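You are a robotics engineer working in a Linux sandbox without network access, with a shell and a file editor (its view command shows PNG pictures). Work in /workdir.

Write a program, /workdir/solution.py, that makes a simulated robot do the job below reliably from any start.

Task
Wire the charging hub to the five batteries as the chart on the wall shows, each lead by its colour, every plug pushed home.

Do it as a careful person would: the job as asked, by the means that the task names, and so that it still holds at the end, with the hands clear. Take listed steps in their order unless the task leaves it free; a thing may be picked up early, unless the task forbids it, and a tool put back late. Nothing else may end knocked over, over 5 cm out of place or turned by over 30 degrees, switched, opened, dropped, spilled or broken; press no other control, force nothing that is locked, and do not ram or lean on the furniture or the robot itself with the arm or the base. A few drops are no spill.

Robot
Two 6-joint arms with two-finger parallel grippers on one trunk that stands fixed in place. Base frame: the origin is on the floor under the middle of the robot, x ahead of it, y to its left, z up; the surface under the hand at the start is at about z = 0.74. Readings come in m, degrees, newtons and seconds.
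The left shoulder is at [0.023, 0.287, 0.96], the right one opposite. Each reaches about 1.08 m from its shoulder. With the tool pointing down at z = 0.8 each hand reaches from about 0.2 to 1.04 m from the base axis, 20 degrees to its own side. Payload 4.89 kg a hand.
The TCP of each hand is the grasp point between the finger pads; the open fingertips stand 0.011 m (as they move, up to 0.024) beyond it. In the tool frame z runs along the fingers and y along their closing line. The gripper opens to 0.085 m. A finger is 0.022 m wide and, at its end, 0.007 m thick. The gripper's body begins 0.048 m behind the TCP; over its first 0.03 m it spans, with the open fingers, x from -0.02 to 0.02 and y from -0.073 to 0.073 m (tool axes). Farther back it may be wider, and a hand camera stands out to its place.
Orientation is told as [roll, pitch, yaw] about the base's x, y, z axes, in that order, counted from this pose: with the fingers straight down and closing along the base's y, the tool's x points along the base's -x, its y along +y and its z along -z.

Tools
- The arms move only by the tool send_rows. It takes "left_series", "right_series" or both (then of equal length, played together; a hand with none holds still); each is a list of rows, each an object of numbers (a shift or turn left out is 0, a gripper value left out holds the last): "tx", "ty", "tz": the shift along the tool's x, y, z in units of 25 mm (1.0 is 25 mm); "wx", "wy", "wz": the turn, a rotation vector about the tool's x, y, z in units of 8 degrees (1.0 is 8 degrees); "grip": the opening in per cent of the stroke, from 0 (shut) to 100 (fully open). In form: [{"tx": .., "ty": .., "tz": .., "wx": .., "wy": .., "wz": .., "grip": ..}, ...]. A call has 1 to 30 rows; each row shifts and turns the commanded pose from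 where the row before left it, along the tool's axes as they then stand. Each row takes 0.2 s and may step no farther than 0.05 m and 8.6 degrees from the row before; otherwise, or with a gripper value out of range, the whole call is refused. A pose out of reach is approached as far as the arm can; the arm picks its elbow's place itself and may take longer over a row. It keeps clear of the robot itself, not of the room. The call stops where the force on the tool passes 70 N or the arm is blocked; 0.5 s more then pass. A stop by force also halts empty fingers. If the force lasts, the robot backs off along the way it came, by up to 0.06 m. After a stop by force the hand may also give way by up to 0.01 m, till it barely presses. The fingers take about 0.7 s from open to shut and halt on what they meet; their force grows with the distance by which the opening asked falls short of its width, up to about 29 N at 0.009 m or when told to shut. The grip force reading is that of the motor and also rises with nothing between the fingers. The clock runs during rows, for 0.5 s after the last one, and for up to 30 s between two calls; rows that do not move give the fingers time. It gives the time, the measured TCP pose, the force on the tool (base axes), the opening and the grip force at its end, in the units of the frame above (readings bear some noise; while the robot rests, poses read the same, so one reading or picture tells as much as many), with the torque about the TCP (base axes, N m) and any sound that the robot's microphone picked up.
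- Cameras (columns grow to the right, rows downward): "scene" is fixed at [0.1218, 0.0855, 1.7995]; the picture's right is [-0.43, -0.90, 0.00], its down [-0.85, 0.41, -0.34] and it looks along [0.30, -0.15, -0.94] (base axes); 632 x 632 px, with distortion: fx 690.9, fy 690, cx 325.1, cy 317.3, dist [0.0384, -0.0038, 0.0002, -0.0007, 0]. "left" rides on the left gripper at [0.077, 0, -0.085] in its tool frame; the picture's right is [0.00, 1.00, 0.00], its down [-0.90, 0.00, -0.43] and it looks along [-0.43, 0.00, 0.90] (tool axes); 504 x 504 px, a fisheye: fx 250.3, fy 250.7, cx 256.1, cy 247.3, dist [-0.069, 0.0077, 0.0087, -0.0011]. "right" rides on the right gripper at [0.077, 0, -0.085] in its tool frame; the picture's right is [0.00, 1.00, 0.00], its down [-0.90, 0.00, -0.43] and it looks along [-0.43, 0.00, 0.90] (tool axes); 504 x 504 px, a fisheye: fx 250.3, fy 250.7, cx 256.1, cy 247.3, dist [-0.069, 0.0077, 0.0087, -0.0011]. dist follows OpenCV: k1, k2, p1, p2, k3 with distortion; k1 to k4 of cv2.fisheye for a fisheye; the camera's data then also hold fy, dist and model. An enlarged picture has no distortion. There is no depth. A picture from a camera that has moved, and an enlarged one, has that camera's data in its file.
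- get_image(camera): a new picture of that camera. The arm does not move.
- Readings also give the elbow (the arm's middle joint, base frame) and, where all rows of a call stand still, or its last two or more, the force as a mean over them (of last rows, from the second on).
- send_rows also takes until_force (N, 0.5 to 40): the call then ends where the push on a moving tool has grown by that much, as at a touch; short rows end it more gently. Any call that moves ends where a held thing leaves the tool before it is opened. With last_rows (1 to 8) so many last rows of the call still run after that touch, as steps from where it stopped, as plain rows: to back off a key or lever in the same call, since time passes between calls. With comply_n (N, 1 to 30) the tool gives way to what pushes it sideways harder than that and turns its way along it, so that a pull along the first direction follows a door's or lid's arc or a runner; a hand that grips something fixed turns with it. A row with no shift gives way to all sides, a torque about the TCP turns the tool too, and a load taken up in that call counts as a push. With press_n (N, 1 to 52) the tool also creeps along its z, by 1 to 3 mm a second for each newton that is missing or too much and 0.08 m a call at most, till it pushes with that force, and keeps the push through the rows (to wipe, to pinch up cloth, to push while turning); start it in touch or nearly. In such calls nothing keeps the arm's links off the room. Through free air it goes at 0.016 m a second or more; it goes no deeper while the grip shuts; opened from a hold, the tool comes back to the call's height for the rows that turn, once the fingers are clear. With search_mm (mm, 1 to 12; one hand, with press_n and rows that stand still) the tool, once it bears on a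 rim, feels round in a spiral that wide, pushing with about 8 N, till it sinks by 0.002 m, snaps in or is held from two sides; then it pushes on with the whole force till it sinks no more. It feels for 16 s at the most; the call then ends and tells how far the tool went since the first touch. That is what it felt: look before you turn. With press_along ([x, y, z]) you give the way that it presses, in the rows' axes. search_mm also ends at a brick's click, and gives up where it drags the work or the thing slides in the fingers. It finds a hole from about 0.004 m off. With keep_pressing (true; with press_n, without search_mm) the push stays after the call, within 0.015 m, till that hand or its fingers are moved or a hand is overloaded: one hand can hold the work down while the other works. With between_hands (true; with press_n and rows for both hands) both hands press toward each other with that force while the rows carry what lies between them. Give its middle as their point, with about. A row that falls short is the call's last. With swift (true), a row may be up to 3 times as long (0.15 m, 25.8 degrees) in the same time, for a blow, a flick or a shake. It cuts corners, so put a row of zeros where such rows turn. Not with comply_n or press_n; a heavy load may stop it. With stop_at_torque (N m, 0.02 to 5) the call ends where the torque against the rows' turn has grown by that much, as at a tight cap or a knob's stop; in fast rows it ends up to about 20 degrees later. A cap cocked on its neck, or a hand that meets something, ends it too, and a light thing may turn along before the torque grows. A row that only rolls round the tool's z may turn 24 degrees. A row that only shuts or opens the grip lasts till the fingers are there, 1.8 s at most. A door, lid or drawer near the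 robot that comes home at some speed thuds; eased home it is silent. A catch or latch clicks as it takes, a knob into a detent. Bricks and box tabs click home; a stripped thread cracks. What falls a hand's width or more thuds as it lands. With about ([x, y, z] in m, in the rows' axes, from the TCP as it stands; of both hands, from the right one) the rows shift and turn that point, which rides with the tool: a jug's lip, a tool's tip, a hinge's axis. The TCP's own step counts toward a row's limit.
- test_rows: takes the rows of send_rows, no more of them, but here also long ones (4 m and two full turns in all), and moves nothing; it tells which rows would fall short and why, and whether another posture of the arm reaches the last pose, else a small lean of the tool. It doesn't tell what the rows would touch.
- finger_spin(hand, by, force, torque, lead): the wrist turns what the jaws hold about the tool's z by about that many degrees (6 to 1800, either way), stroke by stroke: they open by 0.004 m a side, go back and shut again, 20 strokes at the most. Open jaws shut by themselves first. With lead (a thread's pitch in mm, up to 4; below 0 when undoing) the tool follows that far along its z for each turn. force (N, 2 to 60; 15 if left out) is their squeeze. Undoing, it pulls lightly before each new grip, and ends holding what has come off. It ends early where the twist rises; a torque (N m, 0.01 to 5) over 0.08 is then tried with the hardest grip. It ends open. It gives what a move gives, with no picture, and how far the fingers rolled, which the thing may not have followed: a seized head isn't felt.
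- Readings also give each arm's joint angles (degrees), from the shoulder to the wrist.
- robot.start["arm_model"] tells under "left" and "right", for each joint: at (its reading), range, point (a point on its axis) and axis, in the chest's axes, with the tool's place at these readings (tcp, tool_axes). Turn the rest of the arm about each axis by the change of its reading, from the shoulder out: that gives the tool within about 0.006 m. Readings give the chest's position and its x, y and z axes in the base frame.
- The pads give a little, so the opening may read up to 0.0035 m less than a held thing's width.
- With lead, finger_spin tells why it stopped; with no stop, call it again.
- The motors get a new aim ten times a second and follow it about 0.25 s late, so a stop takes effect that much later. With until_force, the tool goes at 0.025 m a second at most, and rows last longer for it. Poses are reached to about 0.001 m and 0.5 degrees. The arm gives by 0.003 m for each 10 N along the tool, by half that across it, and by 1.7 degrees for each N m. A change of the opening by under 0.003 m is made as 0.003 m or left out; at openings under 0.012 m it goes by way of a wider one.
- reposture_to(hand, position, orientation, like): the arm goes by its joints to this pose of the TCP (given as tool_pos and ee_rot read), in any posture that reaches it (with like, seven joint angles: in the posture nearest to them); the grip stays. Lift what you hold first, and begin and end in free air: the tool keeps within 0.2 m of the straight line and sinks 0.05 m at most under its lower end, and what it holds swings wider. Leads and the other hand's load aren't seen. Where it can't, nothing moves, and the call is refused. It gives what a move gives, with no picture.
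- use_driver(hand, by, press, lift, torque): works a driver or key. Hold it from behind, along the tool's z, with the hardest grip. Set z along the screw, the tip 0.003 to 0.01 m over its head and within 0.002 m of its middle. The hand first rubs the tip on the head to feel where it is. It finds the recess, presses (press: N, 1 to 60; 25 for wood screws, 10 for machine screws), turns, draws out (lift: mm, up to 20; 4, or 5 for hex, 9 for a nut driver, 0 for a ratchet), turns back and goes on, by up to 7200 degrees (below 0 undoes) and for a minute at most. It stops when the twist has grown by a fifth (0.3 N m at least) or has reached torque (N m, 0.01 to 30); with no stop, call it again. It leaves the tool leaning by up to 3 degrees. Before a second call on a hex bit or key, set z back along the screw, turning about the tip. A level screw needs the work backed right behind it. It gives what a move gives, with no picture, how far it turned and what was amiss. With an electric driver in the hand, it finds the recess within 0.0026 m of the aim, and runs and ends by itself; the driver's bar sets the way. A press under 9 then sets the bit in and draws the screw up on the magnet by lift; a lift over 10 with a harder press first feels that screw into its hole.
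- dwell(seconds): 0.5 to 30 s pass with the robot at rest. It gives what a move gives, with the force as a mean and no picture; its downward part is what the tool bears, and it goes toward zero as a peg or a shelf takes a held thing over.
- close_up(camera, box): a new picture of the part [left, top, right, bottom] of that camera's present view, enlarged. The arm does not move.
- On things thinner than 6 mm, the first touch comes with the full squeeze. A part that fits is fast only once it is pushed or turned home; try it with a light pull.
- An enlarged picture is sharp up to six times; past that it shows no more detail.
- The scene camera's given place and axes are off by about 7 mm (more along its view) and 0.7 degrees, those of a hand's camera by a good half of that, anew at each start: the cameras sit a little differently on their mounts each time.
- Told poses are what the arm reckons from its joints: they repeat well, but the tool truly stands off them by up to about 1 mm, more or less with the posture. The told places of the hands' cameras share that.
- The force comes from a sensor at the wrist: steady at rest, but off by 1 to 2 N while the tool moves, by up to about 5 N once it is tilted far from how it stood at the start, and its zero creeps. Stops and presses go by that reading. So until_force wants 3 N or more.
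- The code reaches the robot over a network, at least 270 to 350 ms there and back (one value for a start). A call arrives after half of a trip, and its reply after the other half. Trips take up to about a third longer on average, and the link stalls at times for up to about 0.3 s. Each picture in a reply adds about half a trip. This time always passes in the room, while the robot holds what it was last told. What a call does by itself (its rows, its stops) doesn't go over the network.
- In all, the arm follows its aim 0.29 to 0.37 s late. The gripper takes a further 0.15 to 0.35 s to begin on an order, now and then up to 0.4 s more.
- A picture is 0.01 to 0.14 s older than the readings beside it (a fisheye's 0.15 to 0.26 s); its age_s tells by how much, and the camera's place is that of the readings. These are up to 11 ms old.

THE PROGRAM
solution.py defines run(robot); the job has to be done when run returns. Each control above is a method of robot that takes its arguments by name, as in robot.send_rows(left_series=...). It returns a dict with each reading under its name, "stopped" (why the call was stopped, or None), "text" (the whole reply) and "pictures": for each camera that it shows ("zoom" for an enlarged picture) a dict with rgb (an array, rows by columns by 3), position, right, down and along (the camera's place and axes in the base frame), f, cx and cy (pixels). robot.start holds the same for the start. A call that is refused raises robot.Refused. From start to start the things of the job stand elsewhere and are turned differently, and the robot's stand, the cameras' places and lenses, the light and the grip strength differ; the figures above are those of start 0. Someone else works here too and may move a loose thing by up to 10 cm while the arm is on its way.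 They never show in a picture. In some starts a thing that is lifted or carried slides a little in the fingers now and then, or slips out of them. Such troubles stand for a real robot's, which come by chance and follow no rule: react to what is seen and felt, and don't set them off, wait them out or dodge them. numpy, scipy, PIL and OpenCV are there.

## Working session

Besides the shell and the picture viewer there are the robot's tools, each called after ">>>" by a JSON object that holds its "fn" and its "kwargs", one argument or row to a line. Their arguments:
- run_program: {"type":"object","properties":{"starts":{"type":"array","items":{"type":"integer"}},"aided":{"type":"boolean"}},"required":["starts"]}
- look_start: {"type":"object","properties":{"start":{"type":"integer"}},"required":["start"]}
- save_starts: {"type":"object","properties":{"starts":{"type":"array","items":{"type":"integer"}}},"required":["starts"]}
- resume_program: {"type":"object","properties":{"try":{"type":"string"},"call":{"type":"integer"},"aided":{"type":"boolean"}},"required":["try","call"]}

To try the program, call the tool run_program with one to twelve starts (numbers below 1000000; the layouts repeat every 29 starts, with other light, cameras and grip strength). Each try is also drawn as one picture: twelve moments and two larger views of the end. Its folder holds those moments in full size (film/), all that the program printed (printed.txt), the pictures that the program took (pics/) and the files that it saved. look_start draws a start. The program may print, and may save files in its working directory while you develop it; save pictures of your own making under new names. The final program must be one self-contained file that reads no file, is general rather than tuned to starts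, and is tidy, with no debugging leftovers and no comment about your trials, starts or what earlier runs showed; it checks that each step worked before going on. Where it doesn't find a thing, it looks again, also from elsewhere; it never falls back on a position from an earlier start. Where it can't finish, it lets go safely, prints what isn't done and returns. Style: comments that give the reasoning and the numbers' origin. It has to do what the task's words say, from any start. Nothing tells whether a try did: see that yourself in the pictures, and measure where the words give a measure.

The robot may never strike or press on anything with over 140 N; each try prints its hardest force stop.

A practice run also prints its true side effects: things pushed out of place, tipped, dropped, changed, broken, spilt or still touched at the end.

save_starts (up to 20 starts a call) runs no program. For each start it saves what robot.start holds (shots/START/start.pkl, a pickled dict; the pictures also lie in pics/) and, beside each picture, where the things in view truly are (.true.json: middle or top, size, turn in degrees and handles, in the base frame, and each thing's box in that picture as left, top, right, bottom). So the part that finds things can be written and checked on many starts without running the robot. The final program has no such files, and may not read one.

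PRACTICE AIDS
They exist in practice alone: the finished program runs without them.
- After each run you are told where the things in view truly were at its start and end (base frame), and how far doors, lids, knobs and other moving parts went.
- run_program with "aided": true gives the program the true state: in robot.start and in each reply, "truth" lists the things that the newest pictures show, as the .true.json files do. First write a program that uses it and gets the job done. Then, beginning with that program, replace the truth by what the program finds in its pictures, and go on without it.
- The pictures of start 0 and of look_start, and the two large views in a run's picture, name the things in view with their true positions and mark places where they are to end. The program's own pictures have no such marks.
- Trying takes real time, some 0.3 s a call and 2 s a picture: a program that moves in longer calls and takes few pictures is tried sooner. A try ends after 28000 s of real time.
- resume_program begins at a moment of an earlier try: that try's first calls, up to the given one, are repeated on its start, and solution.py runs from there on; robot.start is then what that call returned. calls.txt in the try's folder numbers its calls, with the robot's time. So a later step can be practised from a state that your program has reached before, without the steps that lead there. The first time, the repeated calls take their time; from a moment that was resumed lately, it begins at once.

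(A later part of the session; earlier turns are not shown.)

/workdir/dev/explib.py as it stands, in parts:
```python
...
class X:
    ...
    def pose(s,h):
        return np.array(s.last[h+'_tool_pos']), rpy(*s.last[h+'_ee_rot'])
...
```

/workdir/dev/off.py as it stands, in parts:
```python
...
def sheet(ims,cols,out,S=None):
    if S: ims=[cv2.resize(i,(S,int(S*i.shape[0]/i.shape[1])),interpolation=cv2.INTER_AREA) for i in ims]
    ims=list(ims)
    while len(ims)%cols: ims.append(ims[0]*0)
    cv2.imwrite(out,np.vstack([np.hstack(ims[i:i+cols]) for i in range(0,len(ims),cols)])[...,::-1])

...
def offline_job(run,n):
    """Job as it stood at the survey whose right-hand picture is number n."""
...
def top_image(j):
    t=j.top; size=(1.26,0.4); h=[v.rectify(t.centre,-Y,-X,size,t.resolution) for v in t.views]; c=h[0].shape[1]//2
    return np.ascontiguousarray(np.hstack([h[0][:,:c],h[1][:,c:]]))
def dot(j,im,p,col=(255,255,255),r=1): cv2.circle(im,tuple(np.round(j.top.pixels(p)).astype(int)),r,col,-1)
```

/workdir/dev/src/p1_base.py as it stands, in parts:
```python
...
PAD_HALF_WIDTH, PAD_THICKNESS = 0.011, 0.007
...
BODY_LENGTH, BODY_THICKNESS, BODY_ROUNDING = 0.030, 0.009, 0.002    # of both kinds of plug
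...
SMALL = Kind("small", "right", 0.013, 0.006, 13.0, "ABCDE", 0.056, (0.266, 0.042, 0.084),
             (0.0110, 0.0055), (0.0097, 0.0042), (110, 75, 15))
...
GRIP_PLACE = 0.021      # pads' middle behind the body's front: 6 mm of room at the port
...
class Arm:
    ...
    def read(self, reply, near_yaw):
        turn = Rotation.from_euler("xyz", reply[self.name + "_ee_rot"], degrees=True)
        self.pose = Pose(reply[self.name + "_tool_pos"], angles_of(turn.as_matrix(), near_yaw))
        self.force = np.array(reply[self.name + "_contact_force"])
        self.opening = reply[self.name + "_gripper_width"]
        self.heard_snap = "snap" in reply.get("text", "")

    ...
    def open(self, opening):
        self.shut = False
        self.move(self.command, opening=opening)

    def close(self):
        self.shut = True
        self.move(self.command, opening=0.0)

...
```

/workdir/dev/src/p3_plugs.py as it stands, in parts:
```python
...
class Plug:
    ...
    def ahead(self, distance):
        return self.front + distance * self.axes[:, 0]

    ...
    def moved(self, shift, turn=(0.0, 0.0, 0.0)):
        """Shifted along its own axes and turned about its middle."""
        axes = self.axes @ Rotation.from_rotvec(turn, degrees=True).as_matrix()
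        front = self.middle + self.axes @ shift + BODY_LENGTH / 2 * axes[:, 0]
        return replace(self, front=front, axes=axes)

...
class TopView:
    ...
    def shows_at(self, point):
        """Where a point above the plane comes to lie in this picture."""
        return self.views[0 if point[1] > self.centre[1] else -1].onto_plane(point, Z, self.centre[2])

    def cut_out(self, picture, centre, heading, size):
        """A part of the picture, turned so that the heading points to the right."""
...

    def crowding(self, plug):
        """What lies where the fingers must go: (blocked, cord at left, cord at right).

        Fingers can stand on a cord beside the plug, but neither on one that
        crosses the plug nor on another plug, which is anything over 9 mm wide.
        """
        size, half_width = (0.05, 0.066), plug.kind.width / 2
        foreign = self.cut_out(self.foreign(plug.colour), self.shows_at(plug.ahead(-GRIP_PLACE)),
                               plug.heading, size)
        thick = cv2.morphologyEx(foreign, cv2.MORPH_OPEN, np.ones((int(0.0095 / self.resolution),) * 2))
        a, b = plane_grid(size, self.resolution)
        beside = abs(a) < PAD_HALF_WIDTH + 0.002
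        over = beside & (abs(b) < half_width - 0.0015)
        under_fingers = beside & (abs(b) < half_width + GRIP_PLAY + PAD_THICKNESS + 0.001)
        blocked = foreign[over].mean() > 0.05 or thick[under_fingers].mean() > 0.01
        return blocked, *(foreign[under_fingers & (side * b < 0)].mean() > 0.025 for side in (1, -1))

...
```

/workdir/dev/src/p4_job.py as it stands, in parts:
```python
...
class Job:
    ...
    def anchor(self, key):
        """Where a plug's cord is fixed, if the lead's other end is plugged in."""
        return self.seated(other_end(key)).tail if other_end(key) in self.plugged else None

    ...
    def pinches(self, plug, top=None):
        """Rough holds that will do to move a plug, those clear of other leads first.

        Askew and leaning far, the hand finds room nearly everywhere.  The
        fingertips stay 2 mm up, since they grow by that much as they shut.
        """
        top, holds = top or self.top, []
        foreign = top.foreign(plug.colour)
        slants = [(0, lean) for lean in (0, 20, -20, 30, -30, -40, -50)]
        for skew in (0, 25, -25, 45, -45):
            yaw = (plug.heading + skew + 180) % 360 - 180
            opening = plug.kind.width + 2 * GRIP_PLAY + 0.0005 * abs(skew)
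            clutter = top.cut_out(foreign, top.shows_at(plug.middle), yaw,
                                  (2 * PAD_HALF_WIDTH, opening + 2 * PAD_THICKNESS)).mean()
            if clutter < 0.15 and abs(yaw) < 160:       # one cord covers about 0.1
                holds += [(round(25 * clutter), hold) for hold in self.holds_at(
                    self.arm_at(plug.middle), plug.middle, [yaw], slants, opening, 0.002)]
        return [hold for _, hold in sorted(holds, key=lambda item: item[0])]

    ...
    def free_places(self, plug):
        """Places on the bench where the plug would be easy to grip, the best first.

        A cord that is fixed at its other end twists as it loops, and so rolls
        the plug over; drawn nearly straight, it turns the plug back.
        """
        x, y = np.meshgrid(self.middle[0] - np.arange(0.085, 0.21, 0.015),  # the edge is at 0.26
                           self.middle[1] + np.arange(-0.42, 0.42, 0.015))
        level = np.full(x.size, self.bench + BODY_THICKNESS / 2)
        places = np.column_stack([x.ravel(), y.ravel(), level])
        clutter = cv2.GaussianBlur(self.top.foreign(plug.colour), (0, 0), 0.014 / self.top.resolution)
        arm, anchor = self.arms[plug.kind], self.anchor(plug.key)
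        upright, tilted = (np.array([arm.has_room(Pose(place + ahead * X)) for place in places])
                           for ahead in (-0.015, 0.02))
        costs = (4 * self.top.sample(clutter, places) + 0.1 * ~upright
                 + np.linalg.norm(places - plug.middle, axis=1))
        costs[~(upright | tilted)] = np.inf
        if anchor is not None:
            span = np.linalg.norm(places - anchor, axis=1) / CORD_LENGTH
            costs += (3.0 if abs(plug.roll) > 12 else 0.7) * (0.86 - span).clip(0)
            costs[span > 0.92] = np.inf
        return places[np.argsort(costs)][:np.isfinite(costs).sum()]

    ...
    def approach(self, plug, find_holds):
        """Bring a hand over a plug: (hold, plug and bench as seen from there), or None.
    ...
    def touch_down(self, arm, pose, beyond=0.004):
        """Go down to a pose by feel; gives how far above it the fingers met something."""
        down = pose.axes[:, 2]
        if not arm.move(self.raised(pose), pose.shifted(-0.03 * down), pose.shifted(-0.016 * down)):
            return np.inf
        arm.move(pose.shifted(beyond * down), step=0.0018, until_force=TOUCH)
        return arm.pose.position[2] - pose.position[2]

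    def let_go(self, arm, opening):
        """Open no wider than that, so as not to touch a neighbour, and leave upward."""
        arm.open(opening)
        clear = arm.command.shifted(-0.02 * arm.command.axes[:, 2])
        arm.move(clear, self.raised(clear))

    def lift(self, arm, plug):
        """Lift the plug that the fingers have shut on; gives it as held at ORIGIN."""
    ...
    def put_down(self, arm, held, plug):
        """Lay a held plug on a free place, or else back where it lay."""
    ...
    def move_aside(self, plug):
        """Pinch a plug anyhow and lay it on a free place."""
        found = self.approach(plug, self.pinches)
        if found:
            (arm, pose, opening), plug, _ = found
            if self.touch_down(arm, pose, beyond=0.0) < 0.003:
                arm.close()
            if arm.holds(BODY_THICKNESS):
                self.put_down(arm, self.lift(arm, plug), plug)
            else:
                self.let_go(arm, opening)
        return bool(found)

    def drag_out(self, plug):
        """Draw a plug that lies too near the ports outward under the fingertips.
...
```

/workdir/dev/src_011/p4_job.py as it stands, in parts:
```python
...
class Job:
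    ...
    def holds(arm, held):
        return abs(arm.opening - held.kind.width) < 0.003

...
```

```bash
cd /workdir && cat dev/src/p2_station.py; cat dev/dbg0.py dev/dbg.py dev/build.sh dev/brief.sh dev/mkresume.sh dev/off.py; ls runs
```

```text
# --- Hub, batteries and chart ------------------------------------------------
def spot_station(view, kind):
    """The middle port's rough place, from the station's outline seen from above.

    Hub and batteries are both colder in colour than the bench; the hub is also
    darker, the batteries are lighter, with dark gaps between them.
    """
    length, depth, height = kind.box
    centre, resolution = np.array([0.55, 0.0, BENCH_GUESS + height]), 0.002
    top = view.rectify(centre, -Y, -X, (1.3, 0.5), resolution).astype(np.float32) + 4
    a, b = plane_grid((length + 0.04, depth + 0.04), resolution)
    inside = (abs(a) < length / 2) & (abs(b) < depth / 2)
    cells = abs((a + kind.pitch / 2) % kind.pitch - kind.pitch / 2) < depth / 2
    shade = np.where(inside, np.where(cells & (kind is SMALL), 0.5, -1.0), 0.0)
    pairs = ((np.log(top.mean(2)), shade), (np.log(top[..., 0] / top[..., 2]), -1.0 * inside))
    score, (right, down) = best_match(sum(
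        cv2.matchTemplate(picture, cv2.GaussianBlur(pattern.astype(np.float32), (0, 0), 1.5),
                          cv2.TM_CCOEFF_NORMED) for picture, pattern in pairs) / 2)
    if score < 0.45:
        return None
    return (centre - (right * Y + down * X) * resolution
            - depth / 2 * X + (PORT_HEIGHT - height) * Z)


def port_scores(view, kind, centre, reach, resolution, margin=0.003):
    """How well a port fits at each place of the face within reach of a point."""
    size = np.array(kind.frame) + 2 * margin
    a, b = plane_grid(size, resolution)
    pattern = np.full(a.shape, kind.shades[0], np.float32)
    for (width, height), shade in zip((kind.frame, kind.hole), kind.shades[1:]):
        cover = (((width / 2 - abs(a)) / resolution + 0.5).clip(0, 1)
                 * ((height / 2 - abs(b)) / resolution + 0.5).clip(0, 1))
        pattern += (cover * (shade - pattern)).astype(np.float32)
    blur = max(0.7 * view.pixel_size(centre), 0.00025) / resolution
    pattern = cv2.GaussianBlur(pattern, (0, 0), blur, sigmaY=1.4 * blur)
    face = view.rectify(centre, -Y, -Z, size + 2 * np.array(reach), resolution)
    return cv2.matchTemplate(face.astype(np.float32).mean(2), pattern, cv2.TM_CCOEFF_NORMED)


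def find_port(view, kind, guess, reach, margin=0.003):
    """The port's middle on the plane of the guess, or None."""
    resolution = max(0.6 * view.pixel_size(guess), 0.0001)
    score, place = best_match(port_scores(view, kind, guess, (reach, reach), resolution, margin))
    if score < 0.7 or max(abs(place)) * resolution > reach - 0.0003:
        return None
    return guess - (place[0] * Y + place[1] * Z) * resolution


def row_of_ports(kind, middle, yaw=0.0):
    """The five ports from left to right."""
    return middle + np.arange(2, -3, -1)[:, None] * kind.pitch * turned(yaw)[:, 1]


def find_port_row(view, kind, guess):
    """The middle port's place where five ports fit at once, or None.

    The guess may be more than a pitch off.  If it is off in depth as well, the
    row looks too long or too short on its plane, so several scales are tried.
    """
    resolution = 0.0004
    scores = port_scores(view, kind, guess, (2 * kind.pitch + 0.09, 0.025), resolution)
    scores = cv2.dilate(scores, np.ones((5, 7), np.uint8))
    best_score, middle = 0.55, None
    for scale in np.linspace(0.88, 1.12, 25):
        pitch = round(scale * kind.pitch / resolution)
        span = scores.shape[1] - 4 * pitch
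        score, (right, down) = best_match(
            np.min([scores[:, i * pitch:i * pitch + span] for i in range(5)], axis=0))
        if score > best_score:
            seen = guess - (right * Y + down * Z) * resolution
            best_score, middle = score, view.origin + (seen - view.origin) / scale
    return middle


def adjust_ports(views, kind, middle):
    """Ports and the camera's mount error that agree best with all views, or None."""
    guess = np.concatenate([np.zeros(6), middle, [0.0]])    # mount error, middle port, yaw
    sightings = []

    def misfit(values):
        ports = row_of_ports(kind, values[6:9], values[9])
        parts = [values[:3] / 0.004, values[3:6] / 0.007]   # the mount's stated error
        for view, numbers, pixels in sightings:
            error = View(view.picture, values[:6]).project(ports[numbers]) - pixels
            parts.append(error.ravel() * view.pixel_size(middle) / 0.00015)
        return np.concatenate(parts)

    for reach in (0.014, 0.003):    # the second pass looks where the first one points
        sightings.clear()
        for view in views:
            view = View(view.picture, guess[:6])
            found = {number: find_port(view, kind, port, reach)
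                     for number, port in enumerate(row_of_ports(kind, guess[6:9], guess[9]))}
            numbers = [number for number, port in found.items() if port is not None]
            if numbers:
                sightings.append((view, numbers, view.project([found[n] for n in numbers])))
        if len(sightings) < 4 or len({n for _, numbers, _ in sightings for n in numbers}) < 5:
            return None
        fit = least_squares(misfit, guess, x_scale=[0.001] * 9 + [0.1], loss="soft_l1")
        guess = fit.x
    if np.percentile(abs(fit.fun), 75) > 4:     # 0.6 mm
        return None
    return row_of_ports(kind, guess[6:9], guess[9]), guess[:6]


def read_chart(view, centre):
    """{(colour, kind): port number} as drawn on the wall; empty if it isn't clear.

    Each colour's line ends in a plug symbol under a hub port at the top and in
    one over a battery at the bottom.  Both rows run from left to right, as the
    labels on hub and batteries do, so a symbol's rank in its row is its port.
    """
    resolution = 0.001
    wall = view.rectify(centre, -Y, -Z, (0.6, 0.26), resolution)
    ends = {kind: {} for kind in KINDS}
    for colour, strength in colour_strengths(wall, view.bench_chroma).items():
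        # The symbols are 14 mm and more across; this removes lines and specks.
        solid = cv2.morphologyEx((strength > 0.6).astype(np.uint8), cv2.MORPH_OPEN,
                                 np.ones((10, 10), np.uint8))
        _, _, boxes, middles = cv2.connectedComponentsWithStats(solid)
        symbols = sorted((tuple(m[::-1]) for m, box in zip(middles[1:], boxes[1:])
                          if box[cv2.CC_STAT_AREA] < 900))
        if len(symbols) < 2:
            return {}
        ends[WIDE][colour], ends[SMALL][colour] = symbols[0], symbols[-1]
    chart = {}
    for kind, symbols in ends.items():
        order = sorted(symbols, key=lambda colour: symbols[colour][1])
        heights, places = np.array([symbols[colour] for colour in order]).T
        gaps = np.diff(places)
        if np.ptp(heights) > 0.3 * gaps.mean() or np.ptp(gaps) > 0.3 * gaps.mean():
            return {}       # not five evenly spaced symbols on one line
        chart.update({(colour, kind): number for number, colour in enumerate(order)})
    return chart




# ======================= DEBUG (development only) =======================
import pickle as _pk, time as _time
np.set_printoptions(precision=4,suppress=True,linewidth=220)
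_N=[0]; _T0=_time.time(); _TRUTH={}
def keep(tag,view,**kw):
    _N[0]+=1; name=f'v{_N[0]:03d}_{tag}'
    _pk.dump(dict(picture=view.picture,truth=dict(_TRUTH),**kw),open(name+'.pkl','wb'))
    cv2.imwrite(name+'.jpg',view.rgb[...,::-1]); return name
class Spy:
    def __init__(s,robot): s.r=robot; s.start=robot.start; s.Refused=robot.Refused; s.n=0; s.t=0; s.last=None
    def __getattr__(s,name):
        f=getattr(s.r,name)
        def g(**kw):
            r=f(**kw); s.n+=1; s.t=r.get('t',s.t); s.last=r
            if r.get('truth') is not None and name in('get_image','close_up'):
                _TRUTH.clear(); _TRUTH.update({t['name']:t for t in r['truth']})
            if r.get('stopped') and 'changed by as much' not in r['stopped']: print(f'   [call {s.n} t {s.t}] STOPPED',r['stopped'])
            h=[l for l in r.get('text','').split('\n') if l.startswith('heard')]
            if h: print(f'   [call {s.n} t {s.t}]',h)
            return r
        return g

import sys as _sys
def _fmt(v):
    if isinstance(v,Plug): return f'<{v.colour} {v.kind.name} {np.round(v.middle*1000,1)} a{np.round([v.heading,v.roll,v.pitch],1)}>'
    if isinstance(v,Pose): return f'<{np.round(v.position*1000,1)} {np.round(v.angles,1)}>'
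    if isinstance(v,Arm): return v.name
    if isinstance(v,Kind): return v.name
    if isinstance(v,(View,TopView)): return '_'
    if isinstance(v,(tuple,list)): return '('+', '.join(map(_fmt,v))+')'
    if isinstance(v,(float,np.floating)): return f'{v:.4f}'
    return str(v)
_D=[0]; _J=[None]
def _say(*a): print(f'{_J[0].robot.n:4d} {_J[0].robot.t:6.1f} '+'  '*_D[0]+' '.join(map(_fmt,a)),flush=True)
def _trace(cls,name,before=True,extra=None):
    f=getattr(cls,name)
    def g(self,*a,**k):
        if before: _say(name,*a)
        _D[0]+=1
        try: r=f(self,*a,**k)
        finally: _D[0]-=1
        _say(name,'->',r,*(extra(self,a,r) if extra else ())); return r
    setattr(cls,name,g)
def _true(p):
    t=_TRUTH.get(f'{p.colour} {p.kind.name} plug')
    if not t: return ()
    return ('err',np.round(((p.tip+p.tail)/2-t['centre'])*1000,1),'true yaw',(t['yaw']+270)%360-180,'tilt',t['tilt'],t['foot_top_z'])
_zoom,_look=Arm.zoom,Arm.look
def _z(self,p,r):
    v=_zoom(self,p,r); v.name=keep(_sys._getframe(1).f_code.co_name.strip('<>'),v,err=self.mount_error,chroma=self.bench_chroma,pose=(self.pose.position,self.pose.angles),point=p,bench=_J[0].bench); return v
def _l(self):
    v=_look(self); j=_J[0]; v.name=keep('look_'+self.name,v,err=self.mount_error,chroma=self.bench_chroma,ports={k.name:p for k,p in j.ports.items()},home=[(c,k.name) for c,k in j.plugged],chart={(c,k.name):n for (c,k),n in j.chart.items()}); return v
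Arm.zoom,Arm.look=_z,_l
def _draw(view,p,guess,**kw):
    im=view.rgb.copy()
    for q in p.solids()[:2]: cv2.polylines(im,[cv2.convexHull((view.project(q)*16).astype(np.int32))],True,(255,255,255),1,cv2.LINE_AA,4)
    cv2.imwrite(view.name+'.jpg',im[...,::-1])
    d=_pk.load(open(view.name+'.pkl','rb')); d['guess']=(guess.colour,guess.kind.name,guess.front,guess.axes); d.update(kw); _pk.dump(d,open(view.name+'.pkl','wb'))
_fit=Outline.fit; _best=[0]
def _f(self,guess,spread,contact=None):
    p,s=_fit(self,guess,spread,contact)
    if spread is LYING or spread is TUMBLED: p.__dict__['share']=s
    else:
        _say('fit',self.view.name,p,round(s,2),'moved',np.round((p.front-guess.front)@guess.axes*1000,1),*_true(p)); _draw(self.view,p,guess)
    return p,s
Outline.fit=_f
_fl=fit_loose_plug
def fit_loose_plug(view,rough,kinds,bench):
    p=_fl(view,rough,kinds,bench)
    if p: _say('loose',view.name,p,round(p.__dict__.get('share',0),2),*_true(p))
    else: _say('loose NONE',view.name,rough)
    _draw(view,p or rough,rough,kinds=[k.name for k in kinds]); return p
_fp=find_port
def find_port(view,kind,guess,reach,margin=0.003):
    r=_fp(view,kind,guess,reach,margin)
    if margin<0.003: _say('port',None if r is None else np.round((r-guess)*1000,2))
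    return r
_mv=Arm.move
def _m(self,*path,**k):
    r=_mv(self,*path,**k); fr=_sys._getframe(1)
    if fr.f_code.co_name in('shift','relax'): fr=fr.f_back
    who=fr.f_code.co_name
    if who=='close': _say('close ->',self.opening,_J[0].robot.last.get(self.name+'_grip_force'),'z',round((self.pose.position[2]-FINGERTIP-_J[0].bench)*1000,1))
    elif who in('push_home','plug_in'):
        L=(fr if who=='plug_in' else fr.f_back).f_locals
        if L['held']: _say(' ',k.get('until_force',''),r,'tip',np.round((L['held'].carried(ORIGIN,self.pose).tip-L['port'])*1000,1),np.round(self.pose.angles,1),'F',self.force,self.opening)
    elif not r and 'until_force' not in k: _say('MOVE FAILED',who,self,self.pose,path[-1],self.force)
    elif not r and who in('carry','tow'): _say('FORCE STOP',who,self,self.pose,path[-1],self.force)
    return r
Arm.move=_m
_cr=Arm.can_reach
def _c(self,*p):
    r=_cr(self,*p)
    if not r: _say('NO REACH',self,p[-1],[v[:150] for k,v in _J[0].robot.last.items() if 'fall short' in k])
    return r
Arm.can_reach=_c
for _n in('work_on','put_down','drag_out','tow','plug_in','inspect','move_aside','plug_in_again','hidden_plugs'): _trace(Job,_n)
_trace(Job,'touch_down',False,lambda s,a,r:(a[0],a[1]))
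_trace(Job,'carry',False,lambda s,a,r:(a[2],))
_trace(Job,'find_ports',False,lambda s,a,r:([p[[0,4]].ravel() for p in s.ports.values()],[x.mount_error for x in s.arms.values()]))
_trace(Job,'find_chart',False,lambda s,a,r:(''.join(f'{c[0]}{k.labels[n]} ' for (c,k),n in sorted(s.chart.items())),))
_sv=Job.survey
def _s(self,**k):
    r=_sv(self,**k)
    _say('survey',f'v{_N[0]:03d} real {_time.time()-_T0:.0f}',' '.join(f'{p.colour[0]}{p.kind.name[0].upper()}({(p.middle[0]-self.middle[0])*1000:.0f},{p.middle[1]*1000:.0f},{p.heading:.0f})' for p in r),'' if len(r)+len(self.plugged)==10 else 'MISSING')
    return r
Job.survey=_s
_run=run
def run(robot):
    robot=Spy(robot); init=Job.__init__
    def i(self,r): init(self,r); _J[0]=self
    Job.__init__=i
    import io,contextlib
    log=open('log.txt','w'); real=_sys.stdout
    try:
        with contextlib.redirect_stdout(log): _run(robot)
    finally:
        log.close(); T=open('log.txt').read(); j=_J[0]
        print('home',len(j.plugged-j.short.keys()),'steps',sum(j.tries.values()),'drags',T.count('drag_out -> True'),'tows',T.count('tow -> True'),'putdowns',T.count('put_down ->'),'asides',T.count('move_aside -> True'),'snaps',T.count('heard: snap'),'pops',T.count('heard: pop'),'failedmoves',T.count('MOVE FAILED'),'real',round(_time.time()-_T0))
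        for l in T.split('\n'):
            if l.startswith('Not done') or l.startswith('Stopped') or 'STOPPED' in l: print(l[:170])
#!/bin/bash
# build.sh [extra files]: solution.py = the parts (+ debugging or experiment files)
cd /workdir; cat dev/src/p*.py "$@" > solution.py; python -m py_compile solution.py
#!/bin/bash
# brief.sh run : the log without the routine lines
grep -vE " tip \[|  port |heard: snap|work_on ->|put_down ->|moved \[" /workdir/runs/$1/log.txt | sed -E 's/ +/ /g; s/0000//g; s/true yaw/ty/; s/\[ /[/g' | cut -c1-${2:-170}
#!/bin/bash
# mkresume.sh run n start "only list"
sed "s/__ARGS__/('$1',$2,$3)/; s/__ONLY__/'$4'.split()/" /workdir/dev/resume_tpl.py > /workdir/dev/resume.py
/workdir/dev/build.sh dev/dbg0.py dev/dbg.py dev/resume.py
import glob,pickle,time,sys
for f in sorted(glob.glob('/workdir/dev/src/p*.py')): exec(open(f).read())
np.set_printoptions(precision=4,suppress=True,linewidth=220)
KN={k.name:k for k in KINDS}
def L(f): return pickle.load(open(f,'rb'))
def draw(view,plug,im=None,col=(255,255,255)):
    im=view.rgb.copy() if im is None else im
    for s in plug.solids()[:2]:
        cv2.polylines(im,[cv2.convexHull((view.project(s)*16).astype(np.int32))],True,col,1,cv2.LINE_AA,4)
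    return im
def sheet(ims,cols,out,S=None):
    if S: ims=[cv2.resize(i,(S,int(S*i.shape[0]/i.shape[1])),interpolation=cv2.INTER_AREA) for i in ims]
    ims=list(ims)
    while len(ims)%cols: ims.append(ims[0]*0)
    cv2.imwrite(out,np.vstack([np.hstack(ims[i:i+cols]) for i in range(0,len(ims),cols)])[...,::-1])

def V(d): return View(d['picture'],d['err'],d['chroma'])
def roll(p): return np.degrees(np.arctan2(p.axes[2,1],p.axes[2,2]))

import types
def offline_job(run,n):
    """Job as it stood at the survey whose right-hand picture is number n."""
    dl,dr=L(glob.glob(f'/workdir/runs/{run}/v{n-1:03d}_look_left.pkl')[0]),L(glob.glob(f'/workdir/runs/{run}/v{n:03d}_look_right.pkl')[0])
    j=Job(types.SimpleNamespace(start=L('/workdir/shots/0/start.pkl')))
    j.ports={KN[k]:p for k,p in dl['ports'].items()}; j.middle=np.mean([p[2] for p in j.ports.values()],axis=0); j.bench=j.middle[2]-PORT_HEIGHT
    j.chart={(c,KN[k]):n for (c,k),n in dl['chart'].items()}; j.plugged={(c,KN[k]) for c,k in dl['home']}
    j.withdraw=lambda **k:None; j.check_port=lambda key:None
    for arm,d in zip(j.arms.values(),(dl,dr)): arm.look=(lambda d=d:V(d))
    return j,j.survey()
def top_image(j):
    t=j.top; size=(1.26,0.4); h=[v.rectify(t.centre,-Y,-X,size,t.resolution) for v in t.views]; c=h[0].shape[1]//2
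    return np.ascontiguousarray(np.hstack([h[0][:,:c],h[1][:,c:]]))
def dot(j,im,p,col=(255,255,255),r=1): cv2.circle(im,tuple(np.round(j.top.pixels(p)).astype(int)),r,col,-1)
003_start0
004_start0
005_start0
006_start0
007_start0
008_start0
009_start13
009_start3
009_start4
009_start5
010_start0
010_start1
011_start0
011_start6
012_start0
012_start6
013_start23
013_start27
013_start3
013_start8
014_start27
015_start27
016_start27
017_start27
018_start27
019_start23
020_start23
021_start23
022_start27
```

```bash
cd /workdir && python - <<'E'
import re
p='dev/src/p3_plugs.py'; s=open(p).read()
s=s.replace('''    def crowding(self, plug):
        """What lies where the fingers must go: (blocked, cord at left, cord at right).

        Fingers can stand on a cord beside the plug, but neither on one that
        crosses the plug nor on another plug, which is anything over 9 mm wide.
        """
        size, half_width = (0.05, 0.066), plug.kind.width / 2
        foreign = self.cut_out(self.foreign(plug.colour), self.shows_at(plug.ahead(-GRIP_PLACE)),
                               plug.heading, size)
        thick = cv2.morphologyEx(foreign, cv2.MORPH_OPEN, np.ones((int(0.0095 / self.resolution),) * 2))
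''','''    def thick(self, picture):
        """The parts of a picture of leads that are plugs: all that is over 9 mm wide."""
        width = int(0.0095 / self.resolution)
        return cv2.morphologyEx(picture, cv2.MORPH_OPEN, np.ones((width, width)))

    def crowding(self, plug):
        """What lies where the fingers must go: (blocked, cord at left, cord at right).

        Fingers can stand on a cord beside the plug, but neither on one that
        crosses the plug nor on another plug.
        """
        size, half_width = (0.05, 0.066), plug.kind.width / 2
        foreign = self.cut_out(self.foreign(plug.colour), self.shows_at(plug.ahead(-GRIP_PLACE)),
                               plug.heading, size)
        thick = self.thick(foreign)
''')
open(p,'w').write(s)
E
python - <<'E'
exec(open('/workdir/dev/off.py').read())
import os
print(sorted(f for f in os.listdir('/workdir/runs/021_start23') if 'look_right' in f and f.endswith('pkl')))
E
dev/brief.sh 021_start23 | head -70
```

```text
['v002_look_right.pkl', 'v005_look_right.pkl', 'v008_look_right.pkl', 'v011_look_right.pkl', 'v014_look_right.pkl', 'v017_look_right.pkl', 'v020_look_right.pkl', 'v023_look_right.pkl', 'v026_look_right.pkl', 'v030_look_right.pkl']
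 2 0.0 survey v002 real 10 rW(-48,102,93) rS(-39,-444,-90) oS(-171,-290,-93) gW(-200,66,102) gS(-106,-468,-87) bW(-213,112,87) bS(-227,-433,-93) 
 2 0.0 work_on <orange small [269.6 -290.4 746. ] a[-93. 0. -0.]>
 5 178.9 loose v003_examine <orange small [268.6 -292.2 747.4] a[-95.2 85.2 -3.5]> 0.8600 err [-1.2 0.8 1.5] ty 124. tilt 90 (0.7400, 0.7530)
 8 184.5 survey v005 real 26 rW(-48,102,93) rS(-39,-444,-93) oS(-171,-290,-93) gW(-200,66,102) gS(-106,-468,-87) bW(-213,112,87) bS(-227,-433,-93) 
 8 184.5 work_on <orange small [269.7 -290.4 746. ] a[-93. 0. -0.]>
 8 184.5 move_aside <orange small [269.7 -290.4 746. ] a[-93. 0. -0.]>
 11 190.4 loose v006_examine <orange small [269.2 -292.1 746.2] a[-94.2 -89.9 0.1]> 0.8800 err [-0.6 0.9 0.2] ty 124. tilt 90 (0.7400, 0.7530)
 14 197.3 touch_down -> -0. right <[269.5 -288. 768.3] [-94.2 0. 20. ]>
 15 199.1 close -> 0.0092 42.2000 z 4.4000
 16 200.8 put_down right <orange small [-3.4 0. -22.4] a[-0. -89.8 -19.7]> <orange small [269.2 -292.1 746.2] a[-94.2 -89.9 0.1]>
 19 211.0 carry -> True <[356.3 -480.7 784.7] [-95.7 -0. 19.7]>
 22 217.5 move_aside -> True
 25 221.5 survey v008 real 112 rW(-48,102,93) rS(-39,-443,-93) oS(-88,-486,-87) gW(-200,66,102) gS(-110,-468,-90) bW(-213,112,87) bS(-227,-433,-93) 
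 25 221.5 work_on <orange small [352.8 -486.2 746. ] a[-87. 0. -0.]>
 28 227.3 loose v009_examine <orange small [354.6 -487.3 744.4] a[-87.8 -0. -0.8]> 0.8800 err [-0.5 1.7 0.4] ty -87. tilt 90 (0.7400, 0.7490)
 31 231.8 survey v011 real 129 rW(-48,102,93) rS(-39,-443,-93) oS(-88,-487,-87) gW(-200,66,102) gS(-110,-468,-90) bW(-213,112,87) bS(-227,-433,-93) 
 31 231.8 work_on <orange small [353. -486.7 746. ] a[-87. 0. -0.]>
 31 231.8 move_aside <orange small [353. -486.7 746. ] a[-87. 0. -0.]>
 34 237.2 loose v012_examine <orange small [355.1 -487.5 744.4] a[-88. 0.7 1.5]> 0.8000 err [0. 1.5 0.4] ty -87. tilt 90 (0.7400, 0.7490)
 38 244.4 touch_down -> 0.0066 right <[355.1 -487.5 766. ] [-88. 0. 0.]>
 40 247.2 move_aside -> True
 43 251.0 survey v014 real 159 rW(-48,102,93) rS(-39,-443,-93) oS(-88,-487,-87) gW(-200,66,102) gS(-110,-468,-90) bW(-213,112,87) bS(-227,-433,-93) 
 43 251.0 work_on <orange small [352.8 -486.6 746. ] a[-87. 0. -0.]>
 46 256.7 loose v015_examine <orange small [354.5 -487.4 744.4] a[-87.8 -0.1 -0. ]> 0.8800 err [-0.5 1.6 0.4] ty -87. tilt 90 (0.7400, 0.7490)
 49 261.3 survey v017 real 177 rW(-48,102,93) rS(-40,-444,-93) oS(-88,-487,-87) gW(-200,66,102) gS(-110,-468,-90) bW(-213,112,87) bS(-227,-433,-93) 
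 49 261.3 work_on <orange small [352.9 -486.8 746. ] a[-87. 0. -0.]>
 49 261.3 move_aside <orange small [352.9 -486.8 746. ] a[-87. 0. -0.]>
 52 266.6 loose v018_examine <orange small [355. -487.3 744.4] a[-87.8 0.7 0.9]> 0.8100 err [-0.1 1.7 0.4] ty -87. tilt 90 (0.7400, 0.7490)
 56 274.4 touch_down -> 0.0062 right <[355. -487.3 766. ] [-87.8 0. 0. ]>
 58 277.2 move_aside -> True
 61 281.1 survey v020 real 213 rW(-48,102,93) rS(-40,-443,-93) oS(-88,-487,-87) gW(-200,66,102) gS(-110,-468,-90) bW(-213,112,87) bS(-227,-433,-93) 
 61 281.1 work_on <orange small [352.8 -486.7 746. ] a[-87. 0. -0.]>
 64 286.9 loose v021_examine <orange small [354.7 -487.3 744.4] a[-87.8 0.1 -0.9]> 0.8800 err [-0.4 1.7 0.4] ty -87. tilt 90 (0.7400, 0.7490)
 67 291.4 survey v023 real 231 rW(-48,102,93) rS(-39,-444,-93) oS(-88,-487,-87) gW(-200,66,102) gS(-110,-468,-90) bW(-213,112,87) bS(-227,-433,-93) 
 67 291.4 work_on <orange small [352.9 -487. 746. ] a[-87. 0. -0.]>
 67 291.4 tow <orange small [352.9 -487. 746. ] a[-87. 0. -0.]>
 73 302.6 touch_down -> 0.0003 right <[289.6 -251.1 764. ] [-71. 0. 0.]>
 74 304.4 close -> 0.0028 43. z 0.5000
 78 314.7 tow -> True
 81 318.7 survey v026 real 310 rW(-48,102,93) rS(-39,-444,-90) oS(-97,-421,-57) gW(-200,67,102) gS(-110,-467,-87) bW(-213,112,87) bS(-227,-433,-93) 
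 81 318.7 work_on <orange small [343.5 -421.1 746. ] a[-57. 0. -0.]>
 84 323.5 loose v027_examine <orange small [345.4 -421.9 744.5] a[-57.8 -0.3 -6.5]> 0.8200 err [-0.6 -0.3 -1.2] ty -57. tilt 90 (0.7400, 0.7530)
 87 329.2 touch_down -> 0.0036 right <[342.3 -416.9 764. ] [-57.8 0. 0. ]>
 88 331.0 close -> 0.0136 41.9000 z 3.8000
 89 332.8 plug_in right <orange small [6.1 0. -23.2] a[-0. -0.2 -6.4]>
 91 336.7 carry -> True <[398.7 -319.9 796.9] [-0.6 0.2 6.4]>
 99 352.2 plug_in -> True
 102 354.0 survey v030 real 401 rW(-48,102,93) rS(-39,-443,-93) gW(-200,67,105) gS(-110,-467,-87) bW(-212,112,87) bS(-227,-433,-93) 
Stopped early: experiment over.
Not done: the red lead's wide plug is not home in its port.
Not done: the red lead's small plug is not home in its port.
Not done: the green lead's wide plug is not home in its port.
Not done: the green lead's small plug is not home in its port.
Not done: the blue lead's wide plug is not home in its port.
Not done: the blue lead's small plug is not home in its port.
```

```bash
cd /workdir && python - <<'E'
p='dev/src/p4_job.py'; s=open(p).read()
s=s.replace('''        foreign = top.foreign(plug.colour)
        slants = [(0, lean) for lean in (0, 20, -20, 30, -30, -40, -50)]
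''','''        foreign = top.foreign(plug.colour)
        obstacles = foreign + 10 * top.thick(foreign)       # fingers can't stand on a plug
        slants = [(0, lean) for lean in (0, 20, -20, 30, -30, -40, -50)]
''')
s=s.replace('''            clutter = top.cut_out(foreign, top.shows_at(plug.middle), yaw,
                                  (2 * PAD_HALF_WIDTH, opening + 2 * PAD_THICKNESS)).mean()
''','''            clutter = top.cut_out(obstacles, top.shows_at(plug.middle), yaw,
                                  (2 * PAD_HALF_WIDTH, opening + 2 * PAD_THICKNESS)).mean()
''')
s=s.replace('''        clutter = cv2.GaussianBlur(self.top.foreign(plug.colour), (0, 0), 0.014 / self.top.resolution)
        arm, anchor''','''        foreign, pixel = self.top.foreign(plug.colour), self.top.resolution
        clutter = cv2.GaussianBlur(foreign, (0, 0), 0.014 / pixel)
        to_plugs = pixel * cv2.distanceTransform(
            (self.top.thick(foreign) == 0).astype(np.uint8), cv2.DIST_L2, 5)
        clutter += 8 * (0.04 - to_plugs).clip(0)        # leave room for the fingers
        arm, anchor''')
s=s.replace('''        found = self.approach(plug, self.pinches)
        if found:
            (arm, pose, opening), plug, _ = found
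            if self.touch_down(arm, pose, beyond=0.0) < 0.003:
                arm.close()
            if arm.holds(BODY_THICKNESS):
                self.put_down(arm, self.lift(arm, plug), plug)
            else:
                self.let_go(arm, opening)
        return bool(found)
''','''        found = self.approach(plug, self.pinches)
        if not found:
            return False
        (arm, pose, opening), plug, _ = found
        if self.touch_down(arm, pose, beyond=0.0) < 0.003:
            arm.close()
        if not arm.holds(BODY_THICKNESS):
            self.let_go(arm, opening)
            return False
        self.put_down(arm, self.lift(arm, plug), plug)
        return True
''')
open(p,'w').write(s)
E
python - <<'E'
exec(open('/workdir/dev/off.py').read())
j,loose=offline_job('021_start23',5)
p=[p for p in loose if p.key==('orange',SMALL)][0]
p=p.moved(np.zeros(3),(90,0,0))
t=time.time(); pl=j.free_places(p); print(time.time()-t, pl[:6])
im=top_image(j)
for q in pl[:8]: dot(j,im,q,r=2)
j2,loose=offline_job('021_start23',11)
p=[p for p in loose if p.key==('orange',SMALL)][0]
print([ (np.round(h.pose.angles),h.opening) for h in j2.pinches(p)][:5])
sheet([im,top_image(j2)],1,'/workdir/v/a.png')
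E
```

```text
0.08545827865600586 [[ 0.3559 -0.4101  0.7445]
 [ 0.3559 -0.3951  0.7445]
 [ 0.3559 -0.4251  0.7445]
 [ 0.3559 -0.3801  0.7445]
 [ 0.3409 -0.4101  0.7445]
 [ 0.3259 -0.4101  0.7445]]
[(array([-42.,   0.,   0.]), 0.041499999999999995), (array([-42.,   0., -20.]), 0.041499999999999995), (array([-42.,   0., -30.]), 0.041499999999999995), (array([-42.,   0., -40.]), 0.041499999999999995), (array([-42.,   0., -50.]), 0.041499999999999995)]
```

View /workdir/v/a.png

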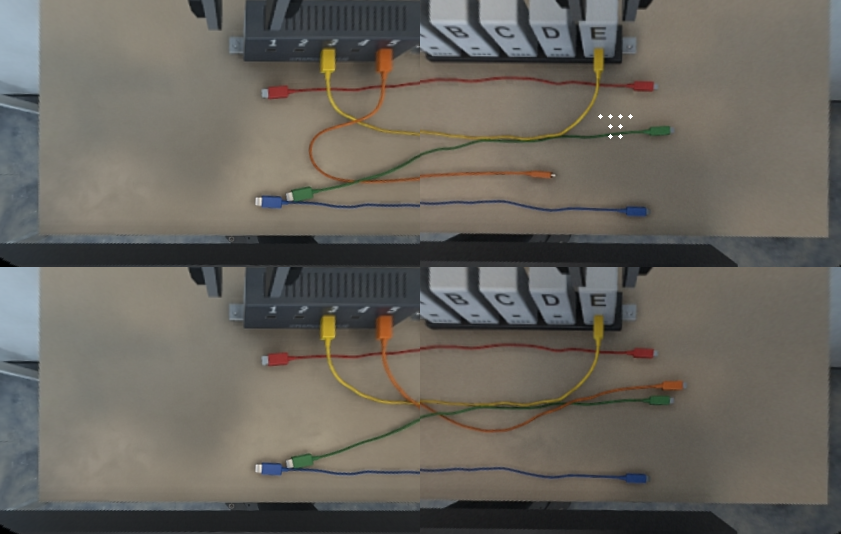

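```bash
cd /workdir && python - <<'E'
exec(open('/workdir/dev/off.py').read())
j,loose=offline_job('021_start23',5)
p=[p for p in loose if p.key==('orange',SMALL)][0]
print(j.anchor(p.key), j.middle)
p=p.moved(np.zeros(3),(90,0,0)); print(p.roll)
pl=j.free_places(p)
print(np.linalg.norm(pl[:10]-j.anchor(p.key),axis=1))
E
dev/build.sh dev/dbg0.py dev/dbg.py
```

```text
[ 0.4008 -0.0318  0.7765] [ 0.4409 -0.1101  0.776 ]
-90.0
[0.3822 0.3674 0.3971 0.3526 0.3843 0.3869 0.3695 0.3723 0.3548 0.4119]
```

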